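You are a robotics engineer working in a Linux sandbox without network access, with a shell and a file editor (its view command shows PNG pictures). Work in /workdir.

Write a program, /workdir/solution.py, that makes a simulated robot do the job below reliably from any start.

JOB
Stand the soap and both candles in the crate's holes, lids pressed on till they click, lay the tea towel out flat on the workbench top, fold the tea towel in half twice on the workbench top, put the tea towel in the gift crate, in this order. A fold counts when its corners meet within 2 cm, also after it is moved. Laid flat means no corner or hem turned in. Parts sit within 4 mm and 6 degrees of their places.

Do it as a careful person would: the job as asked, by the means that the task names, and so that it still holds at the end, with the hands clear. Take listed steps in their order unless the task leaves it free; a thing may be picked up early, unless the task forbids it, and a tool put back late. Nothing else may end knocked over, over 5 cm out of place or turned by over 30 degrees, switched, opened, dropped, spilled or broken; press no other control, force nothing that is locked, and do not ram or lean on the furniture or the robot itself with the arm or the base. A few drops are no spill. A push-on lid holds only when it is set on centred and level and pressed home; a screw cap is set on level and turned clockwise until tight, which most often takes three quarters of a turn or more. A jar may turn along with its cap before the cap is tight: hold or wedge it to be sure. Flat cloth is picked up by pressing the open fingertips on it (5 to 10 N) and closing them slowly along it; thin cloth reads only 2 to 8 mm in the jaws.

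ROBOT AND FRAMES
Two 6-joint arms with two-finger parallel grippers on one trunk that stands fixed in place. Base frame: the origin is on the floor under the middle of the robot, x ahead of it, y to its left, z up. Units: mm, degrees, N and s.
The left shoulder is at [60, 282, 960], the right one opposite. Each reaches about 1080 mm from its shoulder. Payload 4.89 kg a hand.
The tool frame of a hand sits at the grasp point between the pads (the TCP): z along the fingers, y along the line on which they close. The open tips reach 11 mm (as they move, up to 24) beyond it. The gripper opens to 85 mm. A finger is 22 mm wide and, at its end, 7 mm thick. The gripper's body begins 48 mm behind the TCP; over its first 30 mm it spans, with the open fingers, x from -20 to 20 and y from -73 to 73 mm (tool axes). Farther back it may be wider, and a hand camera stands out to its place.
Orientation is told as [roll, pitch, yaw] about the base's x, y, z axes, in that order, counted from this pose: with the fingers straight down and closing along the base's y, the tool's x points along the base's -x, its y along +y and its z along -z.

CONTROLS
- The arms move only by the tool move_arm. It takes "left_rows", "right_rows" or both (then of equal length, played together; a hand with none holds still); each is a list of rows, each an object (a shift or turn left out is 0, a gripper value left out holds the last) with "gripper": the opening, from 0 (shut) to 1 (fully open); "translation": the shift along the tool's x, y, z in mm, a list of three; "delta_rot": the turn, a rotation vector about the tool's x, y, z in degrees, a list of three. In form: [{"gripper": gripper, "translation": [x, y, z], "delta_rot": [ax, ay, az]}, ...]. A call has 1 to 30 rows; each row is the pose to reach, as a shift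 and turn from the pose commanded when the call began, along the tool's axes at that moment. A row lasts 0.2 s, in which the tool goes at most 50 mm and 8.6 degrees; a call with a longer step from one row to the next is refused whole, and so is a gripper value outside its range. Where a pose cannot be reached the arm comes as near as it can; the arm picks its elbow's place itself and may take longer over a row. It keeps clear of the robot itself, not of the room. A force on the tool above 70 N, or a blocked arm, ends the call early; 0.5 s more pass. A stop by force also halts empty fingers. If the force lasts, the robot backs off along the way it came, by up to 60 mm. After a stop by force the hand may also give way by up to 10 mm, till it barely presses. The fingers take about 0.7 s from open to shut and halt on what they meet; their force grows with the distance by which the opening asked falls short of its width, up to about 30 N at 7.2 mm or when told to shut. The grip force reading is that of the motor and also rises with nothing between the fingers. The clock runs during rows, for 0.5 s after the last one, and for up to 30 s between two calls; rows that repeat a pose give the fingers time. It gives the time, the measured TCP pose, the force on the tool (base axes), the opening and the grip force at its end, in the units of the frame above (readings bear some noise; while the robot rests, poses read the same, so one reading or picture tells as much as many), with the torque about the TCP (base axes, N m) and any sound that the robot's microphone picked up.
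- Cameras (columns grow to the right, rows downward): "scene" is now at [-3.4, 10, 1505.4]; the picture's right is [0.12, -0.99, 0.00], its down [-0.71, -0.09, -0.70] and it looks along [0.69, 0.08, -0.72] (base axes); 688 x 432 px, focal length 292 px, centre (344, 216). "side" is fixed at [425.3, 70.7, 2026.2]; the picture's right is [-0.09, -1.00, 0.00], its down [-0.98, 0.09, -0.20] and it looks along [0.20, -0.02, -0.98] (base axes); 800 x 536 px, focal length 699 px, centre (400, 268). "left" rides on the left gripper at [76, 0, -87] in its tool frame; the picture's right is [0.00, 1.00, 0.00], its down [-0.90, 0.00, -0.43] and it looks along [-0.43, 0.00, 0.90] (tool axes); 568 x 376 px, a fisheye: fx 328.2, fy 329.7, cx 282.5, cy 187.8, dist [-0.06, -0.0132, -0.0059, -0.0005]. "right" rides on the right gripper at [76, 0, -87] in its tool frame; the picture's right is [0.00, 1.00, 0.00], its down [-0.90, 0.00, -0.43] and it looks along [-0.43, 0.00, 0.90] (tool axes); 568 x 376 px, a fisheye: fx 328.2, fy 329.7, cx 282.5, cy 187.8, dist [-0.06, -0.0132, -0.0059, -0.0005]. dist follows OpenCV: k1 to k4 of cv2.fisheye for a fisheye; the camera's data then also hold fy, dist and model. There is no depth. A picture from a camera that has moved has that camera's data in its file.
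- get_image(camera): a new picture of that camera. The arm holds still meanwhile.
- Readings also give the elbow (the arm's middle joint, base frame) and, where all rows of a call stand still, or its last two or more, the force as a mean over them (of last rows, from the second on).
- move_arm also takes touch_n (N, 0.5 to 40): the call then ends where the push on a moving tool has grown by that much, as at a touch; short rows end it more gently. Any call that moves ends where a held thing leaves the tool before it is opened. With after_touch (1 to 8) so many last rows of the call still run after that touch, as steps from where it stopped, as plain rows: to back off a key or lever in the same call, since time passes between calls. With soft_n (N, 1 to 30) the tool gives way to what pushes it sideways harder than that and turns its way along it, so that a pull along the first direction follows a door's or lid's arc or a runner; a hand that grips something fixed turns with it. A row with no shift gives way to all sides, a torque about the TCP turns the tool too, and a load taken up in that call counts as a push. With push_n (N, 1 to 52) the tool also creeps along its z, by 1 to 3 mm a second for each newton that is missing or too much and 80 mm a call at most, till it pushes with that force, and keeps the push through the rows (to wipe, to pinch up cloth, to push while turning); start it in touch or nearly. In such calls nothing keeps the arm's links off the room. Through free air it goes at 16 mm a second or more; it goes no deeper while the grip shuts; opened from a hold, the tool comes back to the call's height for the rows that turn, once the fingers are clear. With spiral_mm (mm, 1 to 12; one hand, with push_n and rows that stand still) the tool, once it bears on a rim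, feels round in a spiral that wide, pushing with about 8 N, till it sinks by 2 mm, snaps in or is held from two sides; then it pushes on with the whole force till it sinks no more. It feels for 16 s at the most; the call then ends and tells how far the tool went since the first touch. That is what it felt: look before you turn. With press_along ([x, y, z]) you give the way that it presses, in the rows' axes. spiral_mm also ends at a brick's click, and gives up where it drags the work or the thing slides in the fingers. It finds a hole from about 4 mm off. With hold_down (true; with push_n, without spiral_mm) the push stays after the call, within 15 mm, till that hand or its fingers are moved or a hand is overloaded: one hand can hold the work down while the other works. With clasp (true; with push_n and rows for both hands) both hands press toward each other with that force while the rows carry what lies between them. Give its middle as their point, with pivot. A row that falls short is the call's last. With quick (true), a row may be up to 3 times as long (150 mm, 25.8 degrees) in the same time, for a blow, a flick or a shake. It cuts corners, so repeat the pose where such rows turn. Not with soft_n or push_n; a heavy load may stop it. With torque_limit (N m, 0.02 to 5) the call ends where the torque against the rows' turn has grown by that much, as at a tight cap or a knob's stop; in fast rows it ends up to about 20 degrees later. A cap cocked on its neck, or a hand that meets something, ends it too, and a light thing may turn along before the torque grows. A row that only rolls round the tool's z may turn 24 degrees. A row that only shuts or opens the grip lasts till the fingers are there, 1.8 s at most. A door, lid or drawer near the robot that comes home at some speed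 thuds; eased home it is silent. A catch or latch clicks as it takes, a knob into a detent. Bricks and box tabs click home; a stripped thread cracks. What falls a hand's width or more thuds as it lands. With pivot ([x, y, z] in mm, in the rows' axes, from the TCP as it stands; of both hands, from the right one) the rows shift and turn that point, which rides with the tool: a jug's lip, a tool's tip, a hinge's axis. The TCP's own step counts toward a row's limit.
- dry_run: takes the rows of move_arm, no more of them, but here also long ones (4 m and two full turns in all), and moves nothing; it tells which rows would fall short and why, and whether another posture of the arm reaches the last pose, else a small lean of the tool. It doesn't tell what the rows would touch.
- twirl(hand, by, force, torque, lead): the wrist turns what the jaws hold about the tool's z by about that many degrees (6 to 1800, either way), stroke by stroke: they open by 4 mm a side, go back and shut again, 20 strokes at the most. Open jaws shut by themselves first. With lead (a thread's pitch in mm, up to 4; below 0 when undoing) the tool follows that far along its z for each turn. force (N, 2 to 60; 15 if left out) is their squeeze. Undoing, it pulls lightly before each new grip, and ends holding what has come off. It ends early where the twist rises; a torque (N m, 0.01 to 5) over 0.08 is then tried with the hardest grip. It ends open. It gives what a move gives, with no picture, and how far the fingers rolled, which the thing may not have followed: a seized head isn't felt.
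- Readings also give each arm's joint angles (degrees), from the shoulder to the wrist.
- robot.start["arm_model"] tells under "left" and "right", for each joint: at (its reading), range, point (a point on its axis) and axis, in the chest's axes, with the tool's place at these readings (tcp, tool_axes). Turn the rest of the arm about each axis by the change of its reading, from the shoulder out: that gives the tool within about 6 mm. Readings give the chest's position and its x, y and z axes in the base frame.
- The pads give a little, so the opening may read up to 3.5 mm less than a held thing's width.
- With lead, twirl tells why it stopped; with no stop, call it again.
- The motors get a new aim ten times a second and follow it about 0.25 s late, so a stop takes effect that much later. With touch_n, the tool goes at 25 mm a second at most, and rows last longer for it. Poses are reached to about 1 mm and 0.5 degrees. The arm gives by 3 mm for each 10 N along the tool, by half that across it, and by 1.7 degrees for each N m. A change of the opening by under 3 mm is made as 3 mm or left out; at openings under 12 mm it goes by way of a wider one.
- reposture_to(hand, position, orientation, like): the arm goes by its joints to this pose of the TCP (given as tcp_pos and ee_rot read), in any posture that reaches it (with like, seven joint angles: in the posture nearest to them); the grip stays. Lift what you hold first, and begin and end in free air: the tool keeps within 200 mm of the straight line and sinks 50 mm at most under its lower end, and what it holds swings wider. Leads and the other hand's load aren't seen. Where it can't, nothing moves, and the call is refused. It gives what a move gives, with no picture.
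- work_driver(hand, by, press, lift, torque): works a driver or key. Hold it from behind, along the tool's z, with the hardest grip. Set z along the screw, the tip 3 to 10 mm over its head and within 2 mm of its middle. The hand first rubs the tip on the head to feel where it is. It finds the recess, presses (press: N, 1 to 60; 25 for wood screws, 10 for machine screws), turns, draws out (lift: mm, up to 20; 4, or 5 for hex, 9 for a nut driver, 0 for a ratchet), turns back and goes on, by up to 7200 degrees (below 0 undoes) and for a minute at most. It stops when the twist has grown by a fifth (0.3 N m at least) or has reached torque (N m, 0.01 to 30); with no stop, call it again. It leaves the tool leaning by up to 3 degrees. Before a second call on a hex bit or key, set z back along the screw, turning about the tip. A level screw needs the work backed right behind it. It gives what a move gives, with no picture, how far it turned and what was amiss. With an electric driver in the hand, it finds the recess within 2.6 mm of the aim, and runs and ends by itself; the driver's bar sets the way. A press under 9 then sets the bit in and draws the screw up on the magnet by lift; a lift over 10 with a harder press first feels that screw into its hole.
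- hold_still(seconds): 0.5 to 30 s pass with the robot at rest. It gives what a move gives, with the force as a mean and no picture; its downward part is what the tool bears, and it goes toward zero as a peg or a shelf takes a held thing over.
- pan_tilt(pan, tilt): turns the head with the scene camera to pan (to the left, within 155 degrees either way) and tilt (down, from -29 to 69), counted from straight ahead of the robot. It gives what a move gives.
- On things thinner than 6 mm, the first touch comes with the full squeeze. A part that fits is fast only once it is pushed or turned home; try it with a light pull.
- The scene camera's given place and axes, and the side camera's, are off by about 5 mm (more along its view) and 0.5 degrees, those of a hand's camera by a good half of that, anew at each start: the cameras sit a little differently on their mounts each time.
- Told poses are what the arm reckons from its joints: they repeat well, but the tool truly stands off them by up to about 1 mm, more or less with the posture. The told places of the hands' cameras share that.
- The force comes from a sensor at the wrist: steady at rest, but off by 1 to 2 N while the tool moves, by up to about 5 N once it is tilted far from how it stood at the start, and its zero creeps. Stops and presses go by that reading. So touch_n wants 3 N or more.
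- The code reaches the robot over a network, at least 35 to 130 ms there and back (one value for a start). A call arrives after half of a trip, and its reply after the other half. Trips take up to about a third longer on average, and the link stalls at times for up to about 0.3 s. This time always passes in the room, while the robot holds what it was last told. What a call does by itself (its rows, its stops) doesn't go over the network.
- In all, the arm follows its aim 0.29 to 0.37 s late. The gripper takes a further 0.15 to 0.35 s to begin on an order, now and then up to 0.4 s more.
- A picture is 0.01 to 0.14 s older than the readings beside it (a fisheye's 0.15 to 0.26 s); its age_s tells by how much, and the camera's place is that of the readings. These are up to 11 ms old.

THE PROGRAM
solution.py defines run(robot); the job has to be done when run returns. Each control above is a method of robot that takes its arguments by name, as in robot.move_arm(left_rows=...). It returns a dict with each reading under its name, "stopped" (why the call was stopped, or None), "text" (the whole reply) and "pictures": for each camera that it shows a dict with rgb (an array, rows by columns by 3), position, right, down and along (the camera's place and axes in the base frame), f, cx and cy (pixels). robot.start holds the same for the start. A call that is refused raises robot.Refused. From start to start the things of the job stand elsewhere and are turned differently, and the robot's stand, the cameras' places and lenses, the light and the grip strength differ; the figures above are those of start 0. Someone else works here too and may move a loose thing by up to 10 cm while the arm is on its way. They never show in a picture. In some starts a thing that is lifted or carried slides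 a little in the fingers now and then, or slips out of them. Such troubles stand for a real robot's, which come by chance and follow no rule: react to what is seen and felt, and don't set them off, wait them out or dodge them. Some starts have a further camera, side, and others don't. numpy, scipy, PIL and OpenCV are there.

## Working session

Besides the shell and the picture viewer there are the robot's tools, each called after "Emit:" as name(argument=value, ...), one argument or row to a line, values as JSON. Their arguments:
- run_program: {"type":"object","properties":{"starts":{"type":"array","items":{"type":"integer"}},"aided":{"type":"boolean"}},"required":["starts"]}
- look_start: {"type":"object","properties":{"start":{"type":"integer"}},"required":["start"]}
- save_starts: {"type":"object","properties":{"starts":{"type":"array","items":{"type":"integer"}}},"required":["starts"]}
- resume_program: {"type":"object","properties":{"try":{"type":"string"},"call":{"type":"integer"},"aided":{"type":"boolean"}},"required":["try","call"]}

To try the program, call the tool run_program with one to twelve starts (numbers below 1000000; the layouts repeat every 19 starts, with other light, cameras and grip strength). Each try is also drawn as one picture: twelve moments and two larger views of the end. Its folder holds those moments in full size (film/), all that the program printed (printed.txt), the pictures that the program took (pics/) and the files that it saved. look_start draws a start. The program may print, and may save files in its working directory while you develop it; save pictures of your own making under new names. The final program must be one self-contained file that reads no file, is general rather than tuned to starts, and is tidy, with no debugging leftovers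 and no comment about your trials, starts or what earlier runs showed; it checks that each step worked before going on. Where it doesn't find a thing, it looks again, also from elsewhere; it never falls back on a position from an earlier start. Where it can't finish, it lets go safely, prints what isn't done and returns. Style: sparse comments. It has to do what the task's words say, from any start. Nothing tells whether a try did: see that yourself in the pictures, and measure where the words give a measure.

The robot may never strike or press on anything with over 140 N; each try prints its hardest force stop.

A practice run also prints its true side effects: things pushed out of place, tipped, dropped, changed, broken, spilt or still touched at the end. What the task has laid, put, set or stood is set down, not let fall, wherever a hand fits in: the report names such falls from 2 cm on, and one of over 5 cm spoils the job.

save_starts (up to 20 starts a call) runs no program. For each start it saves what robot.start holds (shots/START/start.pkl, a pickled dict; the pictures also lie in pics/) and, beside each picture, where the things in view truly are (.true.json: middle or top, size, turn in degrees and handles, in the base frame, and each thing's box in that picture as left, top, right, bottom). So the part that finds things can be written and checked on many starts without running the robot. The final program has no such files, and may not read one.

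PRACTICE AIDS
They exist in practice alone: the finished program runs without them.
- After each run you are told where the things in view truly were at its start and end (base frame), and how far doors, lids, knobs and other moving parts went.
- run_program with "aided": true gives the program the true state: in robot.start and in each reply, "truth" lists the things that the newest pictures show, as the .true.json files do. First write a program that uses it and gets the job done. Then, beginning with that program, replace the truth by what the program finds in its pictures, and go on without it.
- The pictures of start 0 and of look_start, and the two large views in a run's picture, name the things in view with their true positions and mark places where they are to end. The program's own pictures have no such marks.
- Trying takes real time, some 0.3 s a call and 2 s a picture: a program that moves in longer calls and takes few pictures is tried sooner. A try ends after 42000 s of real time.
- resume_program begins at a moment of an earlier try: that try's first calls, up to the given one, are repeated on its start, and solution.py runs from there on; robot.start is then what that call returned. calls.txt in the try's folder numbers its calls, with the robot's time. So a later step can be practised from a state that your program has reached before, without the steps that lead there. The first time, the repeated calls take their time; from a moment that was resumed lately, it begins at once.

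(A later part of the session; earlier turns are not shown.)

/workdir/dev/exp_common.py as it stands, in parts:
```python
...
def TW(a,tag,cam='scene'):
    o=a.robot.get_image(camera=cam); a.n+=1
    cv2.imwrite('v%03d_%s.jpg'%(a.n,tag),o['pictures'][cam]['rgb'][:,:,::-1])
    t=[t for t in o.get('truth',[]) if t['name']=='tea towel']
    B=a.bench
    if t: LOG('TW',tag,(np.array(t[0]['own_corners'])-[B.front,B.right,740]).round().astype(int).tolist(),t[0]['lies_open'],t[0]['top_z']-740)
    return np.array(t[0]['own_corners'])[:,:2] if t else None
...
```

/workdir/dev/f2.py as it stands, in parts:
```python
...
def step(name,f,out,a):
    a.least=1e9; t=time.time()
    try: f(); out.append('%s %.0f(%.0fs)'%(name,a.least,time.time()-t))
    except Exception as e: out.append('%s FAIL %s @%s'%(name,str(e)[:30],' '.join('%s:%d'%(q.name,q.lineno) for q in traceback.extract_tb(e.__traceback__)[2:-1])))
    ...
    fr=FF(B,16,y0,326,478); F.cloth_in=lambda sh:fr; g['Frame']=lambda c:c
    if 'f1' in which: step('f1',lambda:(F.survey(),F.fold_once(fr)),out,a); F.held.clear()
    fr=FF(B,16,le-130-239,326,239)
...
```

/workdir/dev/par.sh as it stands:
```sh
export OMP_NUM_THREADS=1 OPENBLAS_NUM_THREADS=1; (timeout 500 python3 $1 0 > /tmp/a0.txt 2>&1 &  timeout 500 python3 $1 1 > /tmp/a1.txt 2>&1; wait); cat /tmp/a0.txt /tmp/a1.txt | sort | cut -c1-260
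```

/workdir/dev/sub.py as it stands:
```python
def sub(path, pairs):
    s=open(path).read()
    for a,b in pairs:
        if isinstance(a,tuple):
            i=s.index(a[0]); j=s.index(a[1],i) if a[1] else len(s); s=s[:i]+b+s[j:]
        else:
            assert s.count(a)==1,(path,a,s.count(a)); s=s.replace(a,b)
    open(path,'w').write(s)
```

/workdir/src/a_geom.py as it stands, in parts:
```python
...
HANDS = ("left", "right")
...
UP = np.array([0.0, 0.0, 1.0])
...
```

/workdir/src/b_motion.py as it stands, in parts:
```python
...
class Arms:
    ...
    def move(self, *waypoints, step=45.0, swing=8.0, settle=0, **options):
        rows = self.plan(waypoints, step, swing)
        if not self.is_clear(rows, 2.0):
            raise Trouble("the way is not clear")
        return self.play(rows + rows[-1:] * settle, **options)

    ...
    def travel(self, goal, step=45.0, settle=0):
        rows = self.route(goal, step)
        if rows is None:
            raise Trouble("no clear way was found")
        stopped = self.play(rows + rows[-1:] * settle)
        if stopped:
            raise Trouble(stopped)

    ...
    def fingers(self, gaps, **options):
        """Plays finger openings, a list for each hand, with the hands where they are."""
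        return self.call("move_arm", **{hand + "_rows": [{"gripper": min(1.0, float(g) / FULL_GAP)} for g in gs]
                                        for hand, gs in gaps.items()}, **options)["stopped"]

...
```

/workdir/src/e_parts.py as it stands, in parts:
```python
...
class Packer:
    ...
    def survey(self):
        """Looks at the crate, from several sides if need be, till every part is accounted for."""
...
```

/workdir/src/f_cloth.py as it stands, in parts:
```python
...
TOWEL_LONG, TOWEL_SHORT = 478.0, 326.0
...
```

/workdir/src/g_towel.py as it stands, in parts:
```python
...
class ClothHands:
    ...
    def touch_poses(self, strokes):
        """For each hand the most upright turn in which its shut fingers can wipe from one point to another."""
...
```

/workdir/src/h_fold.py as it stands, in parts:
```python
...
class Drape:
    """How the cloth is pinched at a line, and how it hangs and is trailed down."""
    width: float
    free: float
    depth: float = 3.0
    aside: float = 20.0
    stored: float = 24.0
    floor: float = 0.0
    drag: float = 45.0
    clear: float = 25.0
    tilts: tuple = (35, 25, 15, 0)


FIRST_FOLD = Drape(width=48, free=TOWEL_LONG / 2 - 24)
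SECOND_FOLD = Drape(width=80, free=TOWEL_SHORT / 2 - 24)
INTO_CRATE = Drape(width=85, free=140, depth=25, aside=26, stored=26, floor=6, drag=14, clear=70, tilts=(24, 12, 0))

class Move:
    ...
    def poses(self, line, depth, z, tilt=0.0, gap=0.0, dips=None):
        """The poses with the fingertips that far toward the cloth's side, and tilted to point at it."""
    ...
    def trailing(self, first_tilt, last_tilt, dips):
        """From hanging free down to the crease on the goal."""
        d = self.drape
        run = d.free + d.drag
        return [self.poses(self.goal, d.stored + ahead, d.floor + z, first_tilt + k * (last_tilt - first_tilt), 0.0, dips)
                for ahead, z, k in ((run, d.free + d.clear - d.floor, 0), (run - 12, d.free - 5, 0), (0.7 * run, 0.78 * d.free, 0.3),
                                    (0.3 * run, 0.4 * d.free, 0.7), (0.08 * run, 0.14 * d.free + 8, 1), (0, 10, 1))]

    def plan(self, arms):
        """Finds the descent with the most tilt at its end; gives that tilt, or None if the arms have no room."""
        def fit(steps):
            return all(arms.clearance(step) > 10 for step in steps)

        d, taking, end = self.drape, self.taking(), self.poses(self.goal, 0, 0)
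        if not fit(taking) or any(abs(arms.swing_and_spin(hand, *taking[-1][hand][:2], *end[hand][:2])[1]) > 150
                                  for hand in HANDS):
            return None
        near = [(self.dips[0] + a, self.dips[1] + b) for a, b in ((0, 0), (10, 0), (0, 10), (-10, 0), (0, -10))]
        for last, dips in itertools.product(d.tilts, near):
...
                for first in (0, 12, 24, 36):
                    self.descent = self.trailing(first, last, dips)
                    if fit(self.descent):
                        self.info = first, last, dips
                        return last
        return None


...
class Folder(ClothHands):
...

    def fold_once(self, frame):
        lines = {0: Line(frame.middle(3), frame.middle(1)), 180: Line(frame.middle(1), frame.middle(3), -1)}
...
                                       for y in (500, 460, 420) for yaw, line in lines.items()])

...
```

```bash
cd /workdir; python3 - <<'E'
import re,glob,numpy as np
for d in sorted(glob.glob('runs/03[12]_start*')+glob.glob('runs/030_start*')):
    out=[]
    try: L=open(d+'/log.txt').read().splitlines()
    except: continue
    for l in L:
        m=re.match(r'(\d+) c(\d+) TW survey (.*\]\]) (\S+)',l)
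        if m and float(m.group(4))>=0.85:
            T=np.array(eval(m.group(3))); out.append('%s:%s%s'%(m.group(1),','.join('%d%s'%(max(z,0),'b' if x>150 else '') for x,y,z in T),''))
    print(d[5:],' '.join(out))
E
```

```text
030_start14 
031_start0 
031_start1 
031_start10 380:5,3,1b,3b 686:1,1,15b,10b 708:1,1,13b,10b 925:1b,1b,0,0 955:1b,1b,11,7 981:1b,1b,11,7 1038:1b,1b,10,7 1076:1b,1b,10,4 1194:16,12,1b,1b 1222:16,12,1b,1b 1258:16,12,1b,1b 1376:1b,1b,6,10 1403:1b,1b,6,10
031_start11 
031_start2 
031_start3 503:1b,1b,0,1 524:1b,1b,1,1 925:1b,1b,0,0
031_start4 945:2,1,1b,1b
031_start5 592:0,0,2b,1b 612:1,0,2b,1b 632:1,1,2b,1b 679:1,1,18b,1b 691:1,1,18b,1b 788:4b,1b,1,1 807:4b,1b,1,1
031_start6 429:1,1,1b,1b 635:1,1,2b,11b 653:1,1,1b,11b
031_start7 547:1,1,4b,1b 571:1,1,3b,2b 676:1b,6b,1,11 697:1b,6b,1,11 769:3,25,12b,1b 789:5,27,12b,1b 1212:1,4,1b,8b 1238:1,4,1b,8b 1409:2,0,1b,10b 1431:1,6,1b,9b 1490:1,6,1b,9b 1569:7,0,1b,9b 1592:1,5,1b,9b 1660:1,5,1b,11b
031_start8 365:1,1,2b,4b
031_start9 
032_start10 349:4,1,2b,1b 368:4,1,5b,1b 765:2b,4b,1,1 783:2b,4b,1,1
032_start11 666:1b,1b,3,0 686:1b,1b,3,0 704:1b,1b,3,1 814:0,7,1b,3b 833:6,7,1b,3b 850:6,7,1b,4b
032_start12 1227:1,19,6b,1b 1246:1,19,5b,1b 3896:10b,1b,8,15 3916:8b,1b,8,15 3935:7b,1b,8,15 4053:2,10,1b,1b 4072:3,10,1b,1b
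032_start13 2265:2b,1b,1,8 2283:3b,1b,1,8 2300:3b,1b,1,8 2883:1,1,1b,18b 2901:1,1,1b,17b 2919:1,1,1b,17b 3048:1,1,1b,17b 3065:1,1,1b,17b
032_start14 382:6,2,1b,1b 399:6,2,1b,1b
032_start15 1496:2,1,3b,13b 1514:2,1,2b,13b 1532:2,1,2b,13b
032_start16 613:1,1,1b,3b 631:1,1,1b,3b 648:1,1,1b,3b
032_start17 967:1b,21b,0,1 985:1b,18,0,1 1154:1b,22b,2,1 1171:1b,19b,1,1
032_start18 711:2,1,1b,10b 728:2,1,1b,10b
032_start7 570:1b,1b,1,1 589:1b,1b,1,1
032_start8 470:4,1,1b,1b 488:4,1,1b,1b
032_start9 1076:1b,1b,1,1 1094:1b,1b,1,1 1190:1b,6b,1,1 1502:1,1,1b,2b 1595:1,1,1b,2b 1713:6b,9b,2,8 1730:3b,8b,1,8 1746:2b,8b,1,8
```

```bash
cd /workdir/dev; python3 - <<'E'
from sub import sub
sub('../src/h_fold.py',[
("    drag: float = 45.0\n","    drag: float = 45.0\n    skim: float = 70.0\n"),
("FIRST_FOLD = Drape(width=48, free=TOWEL_LONG / 2 - 24)","FIRST_FOLD = Drape(width=48, free=TOWEL_LONG / 2 - 24, drag=90, skim=110)"),
("drag=14, clear=70","drag=14, skim=45, clear=70"),
(('        """From hanging free down','    def plan(self'),'''        """From hanging free, by a flat glide that sweeps the hems back, down to the crease on the goal."""
        d = self.drape
        run, low = d.free + d.drag, d.free + 8 - 0.28 * d.skim
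        rest = run - d.skim
        return [self.poses(self.goal, d.stored + ahead, d.floor + z, first_tilt + k * (last_tilt - first_tilt), 0.0, dips)
                for ahead, z, k in ((run, d.free + d.clear - d.floor, 0), (run, d.free + 8, 0), (rest, low, 0.3),
                                    (0.44 * rest, 0.52 * low, 0.7), (0.11 * rest, 0.16 * low + 8, 1), (0, 10, 1))]

'''),
("    def fold_once(self, frame):",'''    def press_corners(self, frame):
        """Strokes the corners outward and down, as a curled one would tuck under when it is laid."""
        arms, middle = self.arms, frame.corners.mean(0)
        for pair in ((3, 0), (2, 1)):
            strokes = {hand: [frame.corners[k] + inside * np.sign(middle - frame.corners[k]) for inside in (27, 9)]
                       for hand, k in zip(HANDS, pair)}
            above, start, end, leave = self.touch_poses(strokes)
            arms.travel(above, settle=2)
            arms.move(*[{hand: (p + up * UP, r) for hand, (p, r, _) in step.items()} for step, up in ((start, 20), (end, 3))], step=6)
            arms.fingers({hand: [0.0] * 8 for hand in HANDS}, push_n=6)
            arms.move(leave, step=15)
            TW(arms, "pressed", "right")

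    def fold_once(self, frame):''')])
sub('f2.py',[("    if 'f1' in which:","    if 'f1' in which: step('press',lambda:(F.survey(),F.press_corners(fr)),out,a)\n    if 'f1' in which:")])
E
cd ..; STEPS=f1,f2,crate bash dev/par.sh dev/f2.py | sed 's/room [0-9]*(.s)//; s/home.*\[(line/[(/; s/array//'; grep STATE runs/032_start17/log.txt | tail -1
```

```text
 0 568 -530  press 11(1s) f1 21(5s) f2 30(1s) crate 18(17s) [(,180,(0,180),(-10,10),(24,25,(-10,20))),(line,90,(0,0),(0,0),(12,35,(0,0))),(bring,([0.,-50.])),(line,90,(0,0),(0,0),(36,0,(0,0)))]
 1 518 -380  press 9(1s) f1 18(7s) f2 16(2s) crate 18(8s) [(,0,(180,0),(10,-10),(24,35,(20,-10))),(line,90,(0,0),(0,0),(0,35,(0,0))),(bring,([0.,-50.])),(line,90,(0,0),(0,0),(36,24,(0,-10)))]
 2 418 -580  press 13(0s) f1 23(5s) f2 26(1s) crate 18(2s) [(,180,(0,180),(-10,10),(24,35,(-10,20))),(line,90,(0,0),(0,0),(0,35,(0,0))),(bring,([0.,0.])),(line,90,(0,0),(0,10),(12,24,(0,10)))]
 3 468 -480  press 10(1s) f1 18(6s) f2 24(1s) crate 22(2s) [(,0,(180,0),(10,-10),(36,35,(20,-10))),(line,90,(0,0),(0,0),(0,35,(0,0))),(bring,([0.,0.])),(line,90,(0,0),(0,0),(24,24,(0,0)))]
 4 518 -480  press 11(1s) f1 22(4s) f2 26(1s) crate 21(16s) [(,180,(0,180),(-10,10),(24,35,(-10,20))),(line,90,(0,0),(0,0),(0,35,(0,0))),(bring,([0.,-50.])),(line,90,(0,0),(0,0),(36,0,(0,0)))]
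 5 518 -480  press 10(1s) f1 18(4s) f2 24(1s) crate 22(2s) [(,180,(0,180),(-10,10),(24,35,(-10,20))),(line,90,(0,0),(0,0),(0,35,(0,0))),(bring,([0.,0.])),(line,90,(0,0),(0,0),(24,24,(0,0)))]
 6 418 -430  press 11(1s) f1 18(8s) f2 18(1s) crate 18(6s) [(,0,(180,0),(10,-10),(24,35,(20,-10))),(line,90,(0,0),(0,0),(0,35,(0,0))),(bring,([0.,0.])),(line,90,(0,0),(0,0),(36,0,(0,0)))]
 7 418 -530  press 13(0s) f1 18(4s) f2 20(1s) crate 18(8s) [(,0,(180,0),(10,0),(36,35,(20,0))),(line,90,(0,0),(0,0),(0,35,(0,0))),(bring,([0.,0.])),(line,90,(0,0),(0,10),(24,0,(0,10)))]
 8 518 -480  press 10(1s) f1 18(4s) f2 24(1s) crate 18(16s) [(,180,(0,180),(-10,10),(24,35,(-10,20))),(line,90,(0,0),(0,0),(0,35,(0,0))),(bring,([0.,-50.])),(line,90,(0,0),(0,0),(36,0,(0,0)))]
 9 468 -480  press 10(1s) f1 18(6s) f2 24(1s) crate 18(2s) [(,0,(180,0),(10,-10),(36,35,(20,-10))),(line,90,(0,0),(0,0),(0,35,(0,0))),(bring,([0.,0.])),(line,90,(0,0),(0,0),(24,24,(0,0)))]
10 418 -480  press 11(1s) f1 17(8s) f2 23(1s) crate 22(2s) [(,0,(180,0),(10,0),(36,35,(20,0))),(line,90,(0,0),(0,0),(0,35,(0,0))),(bring,([0.,0.])),(line,90,(0,0),(0,10),(24,24,(0,10)))]
11 468 -380  press 6(1s) f1 17(8s) f2 17(2s) crate 16(15s) [(,0,(180,0),(10,-10),(24,35,(20,-10))),(line,90,(0,0),(0,0),(0,35,(0,0))),(bring,([0.,-100.])),(line,90,(0,0),(0,0),(36,0,(0,0)))]
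12 418 -480  press 11(1s) f1 17(8s) f2 23(1s) crate 18(10s) [(,0,(180,0),(10,0),(36,35,(20,0))),(line,90,(0,0),(0,0),(0,35,(0,0))),(bring,([0.,0.])),(line,90,(0,0),(0,10),(36,0,(0,10)))]
13 418 -380  press 11(1s) f1 19(9s) f2 22(2s) crate 18(2s) [(,0,(180,0),(10,-10),(24,35,(20,-10))),(line,90,(0,0),(0,0),(12,35,(0,0))),(bring,([0.,0.])),(line,90,(0,0),(0,0),(36,24,(0,0)))]
14 418 -430  press 11(1s) f1 18(8s) f2 18(1s) crate 18(6s) [(,0,(180,0),(10,-10),(24,35,(20,-10))),(line,90,(0,0),(0,0),(0,35,(0,0))),(bring,([0.,0.])),(line,90,(0,0),(0,0),(36,0,(0,0)))]
15 468 -480  press 10(1s) f1 18(6s) f2 24(1s) crate 18(2s) [(,0,(180,0),(10,-10),(36,35,(20,-10))),(line,90,(0,0),(0,0),(0,35,(0,0))),(bring,([0.,0.])),(line,90,(0,0),(0,0),(24,24,(0,0)))]
16 568 -480  press 11(1s) f1 21(4s) f2 30(1s) crate 22(2s) [(,180,(0,180),(-10,10),(24,35,(-10,20))),(line,90,(0,0),(0,0),(12,35,(0,0))),(bring,([0.,0.])),(line,90,(0,0),(0,0),(36,24,(0,-10)))]
17 468 -530  press 13(0s) f1 20(5s) f2 26(1s) crate 18(2s) [(,180,(0,180),(-10,10),(24,35,(-10,20))),(line,90,(0,0),(0,0),(0,35,(0,0))),(bring,([0.,0.])),(line,90,(0,0),(0,0),(12,24,(0,0)))]
18 418 -530  press 13(0s) f1 18(5s) f2 20(1s) crate 22(2s) [(,0,(180,0),(10,0),(36,35,(20,0))),(line,90,(0,0),(0,0),(0,35,(0,0))),(bring,([0.,0.])),(line,90,(0,0),(0,10),(12,24,(0,10)))]
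195 c99 STATE {'bench': (466.5, -527.0), 'crate': [669.9, 263.5, 268.5], 'mounts': {'left': [-0.43, -3.2, 1.82, 0.07, 0.18, 0.11], 'right': [1.92, 1.36, 5.42, -0.02, 0.01, 0.02]}, 'home': [679.8, 121.9, 312.0]}
```

```bash
cd /workdir; ls; wc -l src/*.py; cat dev/full.sh; cat dev/mk.sh; cat src/z_main.py
```

```text
__pycache__
dev
pics
runs
shots
solution.py
src
start0
viz
    85 src/a_geom.py
   310 src/b_motion.py
   165 src/c_camera.py
   318 src/d_sight.py
   477 src/e_parts.py
   252 src/f_cloth.py
   387 src/g_towel.py
   241 src/h_fold.py
    60 src/z_main.py
  2295 total
#!/bin/bash
# full build with logging: full.sh [extra.py]
cd /workdir; cat $(ls src/[a-z]_*.py) dev/exp_common.py > solution.py
echo 'Arms=XArms; run=guarded(run)' >> solution.py; [ -n "$1" ] && cat $1 >> solution.py; python3 -m py_compile solution.py; date
#!/bin/bash
# experiment build: mk.sh < body
cd /workdir; cat $(ls src/[a-y]_*.py) dev/exp_common.py - > solution.py; python3 -m py_compile solution.py; date
# ---------------------------------------------------------------- the job

class Job:
    STEPS = ["lay the towel out flat", "fold the towel once", "fold the towel again", "put the towel in the crate"]

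    def __init__(self, arms):
        self.arms, self.packer = arms, Packer(arms)
        self.hands, self.home, self.done = None, None, 0

    def fold_towel(self):
        """Takes the steps in turn, each from a look that shows the last one done; else it begins anew."""
        spreader, folder = Spreader(self.arms, self.packer), Folder(self.arms, self.packer)
        frame, failures = None, 0
        while self.done < len(self.STEPS) and failures < 8:
            self.hands = folder if self.done else spreader
            try:
                if self.done:
                    (folder.fold_once, folder.fold_again, folder.put_in_crate)[self.done - 1](frame)
                else:
                    self.packer.park("right")
                    self.packer.look_at_crate()
                    self.packer.make_room(640)
                    LOG("STATE", keep(self.arms, self.packer, home=[*self.home.xy.round(1).tolist(), round(float(self.home.yaw), 1)]))
                    frame = spreader.spread()
                self.done += 1
            except Trouble:
                failures += 1 if self.done else 3
                self.hands.put_down(*self.hands.held)
            if self.hands is folder and self.done < len(self.STEPS):
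                frame = folder.folded(self.done - 1)
                if frame is None:
                    self.done, failures = 0, failures + 1

    def do(self):
        packer = self.packer
        packer.find_room()
        packer.pack()
        packer.look_at_crate()
        self.home = packer.crate
        self.fold_towel()

    def tidy_up(self):
        if self.hands:
            self.hands.put_down(*self.hands.held)
        if self.home:
            self.packer.park("right")
            self.packer.slide_crate(self.home, 10)
        if self.arms.bench:
            self.packer.park("left")


def run(robot):
    job = Job(Arms(robot))
    for step in (job.do, job.tidy_up):
        try:
            step()
        except Trouble as trouble:
            print("Stopped:", trouble)
    for item in job.packer.undone() + job.STEPS[job.done:]:
        print("Not done:", item)
```

```bash
cd /workdir; cat src/h_fold.py
```

```text
# ---------------------------------------------------------------- folding the towel

class Line:
    """A line across the cloth, its ends named by the hands that take them; the cloth trails toward body."""

    def __init__(self, right, left, side=1):
        self.ends = {"right": np.asarray(right, float), "left": np.asarray(left, float)}
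        self.middle, self.length = (self.ends["right"] + self.ends["left"]) / 2, dist(right, left)
        self.way, self.side = unit(self.ends["left"] - self.ends["right"]), side
        self.body, self.yaw = -side * normal(self.way), bearing(self.way)

    def moved(self, middle, yaw):
        half = self.length / 2 * heading(yaw)
        return Line(np.asarray(middle) - half, np.asarray(middle) + half, self.side)


@dataclasses.dataclass
class Drape:
    """How the cloth is pinched at a line, and how it hangs and is trailed down."""
    width: float
    free: float
    depth: float = 3.0
    aside: float = 20.0
    stored: float = 24.0
    floor: float = 0.0
    drag: float = 45.0
    skim: float = 70.0
    clear: float = 25.0
    tilts: tuple = (35, 25, 15, 0)


FIRST_FOLD = Drape(width=48, free=TOWEL_LONG / 2 - 24, drag=90, skim=110)
SECOND_FOLD = Drape(width=80, free=TOWEL_SHORT / 2 - 24)
INTO_CRATE = Drape(width=85, free=140, depth=25, aside=26, stored=26, floor=6, drag=14, skim=45, clear=70, tilts=(24, 12, 0))


class Move:
    """Both hands on the ends of a line, each pinch closing across it, from there to a goal."""

    def __init__(self, drape, line, goal, dips, turns):
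        self.drape, self.line, self.goal, self.dips, self.turns = drape, line, goal, dips, turns
        self.descent = None

    def poses(self, line, depth, z, tilt=0.0, gap=0.0, dips=None):
        """The poses with the fingertips that far toward the cloth's side, and tilted to point at it."""
        poses = {}
        for hand, dip, turn in zip(HANDS, dips or self.dips, self.turns):
            inward = -SIDE[hand] * line.way
            r = (turned(at(normal(line.body), 0), -tilt) @ turned(at(normal(inward), 0), dip)
                 @ tool(bearing(inward) + turn))
            xy = line.ends[hand] + self.drape.aside * inward + depth * line.body
            poses[hand] = tips_on(at(xy, BENCH_TOP + z), r, gap), r, gap
        return poses

    def taking(self):
        """From above the line down to the pinch."""
        return [self.poses(self.line, self.drape.depth, z, 0.0, self.drape.width) for z in (60, 16, -2)]

    def lifting(self):
        return [self.poses(self.line, self.drape.depth, z) for z in (30, self.drape.free + self.drape.clear)]

    def trailing(self, first_tilt, last_tilt, dips):
        """From hanging free, by a flat glide that sweeps the hems back, down to the crease on the goal."""
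        d = self.drape
        run, low = d.free + d.drag, d.free + 8 - 0.28 * d.skim
        rest = run - d.skim
        return [self.poses(self.goal, d.stored + ahead, d.floor + z, first_tilt + k * (last_tilt - first_tilt), 0.0, dips)
                for ahead, z, k in ((run, d.free + d.clear - d.floor, 0), (run, d.free + 8, 0), (rest, low, 0.3),
                                    (0.44 * rest, 0.52 * low, 0.7), (0.11 * rest, 0.16 * low + 8, 1), (0, 10, 1))]

    def plan(self, arms):
        """Finds the descent with the most tilt at its end; gives that tilt, or None if the arms have no room."""
        def fit(steps):
            return all(arms.clearance(step) > 10 for step in steps)

        d, taking, end = self.drape, self.taking(), self.poses(self.goal, 0, 0)
        if not fit(taking) or any(abs(arms.swing_and_spin(hand, *taking[-1][hand][:2], *end[hand][:2])[1]) > 150
                                  for hand in HANDS):
            return None
        near = [(self.dips[0] + a, self.dips[1] + b) for a, b in ((0, 0), (10, 0), (0, 10), (-10, 0), (0, -10))]
        for last, dips in itertools.product(d.tilts, near):
            if fit([self.poses(self.goal, d.stored - out, d.floor + z, last, 0.0, dips) for out, z in ((0, 8), (26, 40))]):
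                for first in (0, 12, 24, 36):
                    self.descent = self.trailing(first, last, dips)
                    if fit(self.descent):
                        self.info = first, last, dips
                        return last
        return None


class EdgeMove(Move):
    """The same for a crease that stands out over the bench's edge, taken with one finger under it."""

    SLANT = 35

    def under(self, depth, z, gap):
        """The poses with the lower fingertips that far in from the crease."""
        run, rise = gap / 2 * heading(self.SLANT)
        return self.poses(self.line, depth + run, z + rise, self.SLANT, gap)

    def taking(self):
        """Round the crease and up under it; then the fingers near each other and stand it up."""
        depth = self.drape.depth
        return ([self.under(*step, FULL_GAP) for step in ((-14, 40), (-14, -32), (depth, -32), (depth, 3))]
                + [self.under(depth, 3, gap) for gap in np.linspace(FULL_GAP, 20, 10)[1:]]
                + [self.poses(self.line, depth + 8, 12, UPRIGHT, 20.0)])

    def lifting(self):
        return [self.poses(self.line, depth, z) for depth, z in ((38, 32), (110, 170), (130, 215))]

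UPRIGHT = -20

class Folder(ClothHands):
    """Folds the towel by hanging it from a line through its middle and laying it down doubled."""

    DIPS = sorted(itertools.product(range(-30, 31, 10), repeat=2), key=lambda dips: math.hypot(*dips))

    def choose(self, drape, ways, kind=Move):
        """Of several lines with their goals, the move with the hands most nearly upright: its cost, and the move."""
        best = (np.inf, None)
        for dips, (k, (line, goal)) in itertools.product(self.DIPS, enumerate(ways)):
            for turns in itertools.product((0, 180), repeat=2):
                cost, move = 2 * k + math.hypot(*dips), kind(drape, line, goal, dips, turns)
                tilt = move.plan(self.arms) if cost < best[0] else None
                if tilt is not None:
                    best = min(best, (cost + 1.2 * (drape.tilts[0] - tilt), move), key=lambda option: option[0])
        return best

    def check_place(self, cloth):
        """Makes sure by the hands' cameras that the towel still lies where it was seen."""
        edges = np.concatenate([cloth.edges_in(self.arms.shot(hand)) for hand in HANDS])
        LOG("edges", len(edges), round(float(edges.mean()), 2))
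        if edges.sum() < 0.7 * len(edges):
            raise Trouble("the towel is not where it was")

    def approach(self, move):
        if move is None:
            raise Trouble("there is no room to move the towel")
        LOG("line", round(move.line.yaw), move.turns, move.dips, move.info)
        for hand in HANDS:
            self.packer.park(hand)
        first, *rest = move.taking()
        self.arms.travel(first, settle=3)
        return rest

    def lay_down(self, move):
        """Lifts the pinched cloth till it hangs free, and trails it down till its crease lies on the goal."""
        arms = self.arms
        self.held = dict.fromkeys(HANDS, 0)
        TW(arms, "pinch", "right")
        self.check_holds()
        self.carry(move.lifting() + move.descent[:1], 18, settle=8)
        TW(arms, "hung", "right")
        LOG([arms.gap(hand) for hand in HANDS])
        self.carry(move.descent[1:], 14, free_end=False, settle=2)
        TW(arms, "down", "right")
        arms.fingers({hand: [14.0, 26.0, 26.0] for hand in HANDS})
        self.held.clear()
        self.carry([{hand: (arms.pos(hand) + at(-out * move.goal.body, up), arms.rot(hand)) for hand in HANDS}
                    for out, up in (((26, 8), (30, 70)) if move.drape.floor else ((30, 16), (40, 70)))], 8)

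    def fold(self, frame, drape, ways):
        """Pinches both ends of the line at once, so that the layers do not shift."""
        move = self.choose(drape, ways)[1]
        low = self.approach(move)[0]
        self.check_place(frame.cloth)
        self.arms.move(low, step=15)
        self.gather(HANDS, 10)
        self.lay_down(move)

    def press_corners(self, frame):
        """Strokes the corners outward and down, as a curled one would tuck under when it is laid."""
        arms, middle = self.arms, frame.corners.mean(0)
        for pair in ((3, 0), (2, 1)):
            strokes = {hand: [frame.corners[k] + inside * np.sign(middle - frame.corners[k]) for inside in (27, 9)]
                       for hand, k in zip(HANDS, pair)}
            above, start, end, leave = self.touch_poses(strokes)
            arms.travel(above, settle=2)
            arms.move(*[{hand: (p + up * UP, r) for hand, (p, r, _) in step.items()} for step, up in ((start, 20), (end, 3))], step=6)
            arms.fingers({hand: [0.0] * 8 for hand in HANDS}, push_n=6)
            arms.move(leave, step=15)
            TW(arms, "pressed", "right")

    def fold_once(self, frame):
        lines = {0: Line(frame.middle(3), frame.middle(1)), 180: Line(frame.middle(1), frame.middle(3), -1)}
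        self.fold(frame, FIRST_FOLD, [(line, line.moved([self.bench.front + 178, self.bench.right + y], yaw))
                                       for y in (500, 460, 420) for yaw, line in lines.items()])

    def fold_again(self, frame):
        line = Line(frame.middle(0), frame.middle(2))
        y = max(self.bench.right + 330, min(self.left_end() - 190, -110))
        self.fold(frame, SECOND_FOLD, [(line, line.moved([self.bench.front + 80, y], 90))])

    def folded(self, times):
        """The towel's frame, if it is seen to be folded that often with its corners together."""
        frame = Frame(self.survey(*[("right", 150, 330, 400)] * (times == 2)))
        return frame if frame.shows(times) else None

    def way_into(self, line, crate):
        """The towel's line with its goal in a crate, which is taken to stand there from now on."""
        self.packer.crate, room = crate, crate.compartment()
        self.bench.loose = crate.walls() + self.packer.packed()
        yaw = line.yaw + wrap(room.yaw - line.yaw, 180)
        return [(line, line.moved(room.xy + 70 * heading(yaw + 90), yaw))]

    def draw_to_edge(self, frame):
        """Slides the folded towel till its second crease stands out over the bench's edge; gives that crease."""
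        line = Line(frame.corners[0], frame.corners[3])
        edge = line.moved([self.bench.front - 32, line.middle[1]], 90)
        self.wipe({hand: [each.ends[hand] - 25 * SIDE[hand] * each.way + 58 * each.body for each in (line, edge)]
                   for hand in HANDS})
        corners = Frame(self.survey(("right", 90, edge.middle[1] - self.bench.right, 380))).corners
        back = Line(corners[1], corners[2])
        seen = back.moved(back.middle - frame.sides[[0, 2]].mean() * back.body, back.yaw)
        LOG("edge", seen.middle - edge.middle, seen.yaw, seen.length - edge.length)
        if abs(seen.middle[0] - edge.middle[0]) > 8 or abs(seen.yaw - 90) > 4 or abs(seen.length - edge.length) > 12:
            raise Trouble("the towel did not slide to the edge")
        return edge.moved([edge.middle[0], seen.middle[1]], 90)

    def put_in_crate(self, frame):
        """Takes the folded towel by its second crease, and lays it in the compartment."""
        arms, packer = self.arms, self.packer
        edge, crate = self.draw_to_edge(frame), packer.crate
        spare = crate.rim()[0][:, 1].min() - edge.ends["left"][1] - 50
        spots = (Crate(crate.xy - [0, by], crate.yaw) for by in (0, 50, 100, 150) if by < spare)
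        spot = next((spot for spot in spots if self.choose(INTO_CRATE, self.way_into(edge, spot), EdgeMove)[0] < 32), crate)
        LOG("bring", spot.xy - crate.xy)
        packer.crate = crate
        packer.park("right")
        packer.slide_crate(spot, 20)
        move = self.choose(INTO_CRATE, self.way_into(edge, packer.crate), EdgeMove)[1]
        steps = self.approach(move)
        arms.move(*steps[:2], step=5, settle=1, touch_n=8)
        arms.move(*steps[2:], step=5, swing=5, settle=2)
        TW(arms, "stood", "right")
        arms.fingers({hand: [14.0, 8.0, 0.0, 0.0] for hand in HANDS})
        self.lay_down(move)
        packer.park("right")
        TW(self.arms, "packed", packer.look_at_crate().hand)
```

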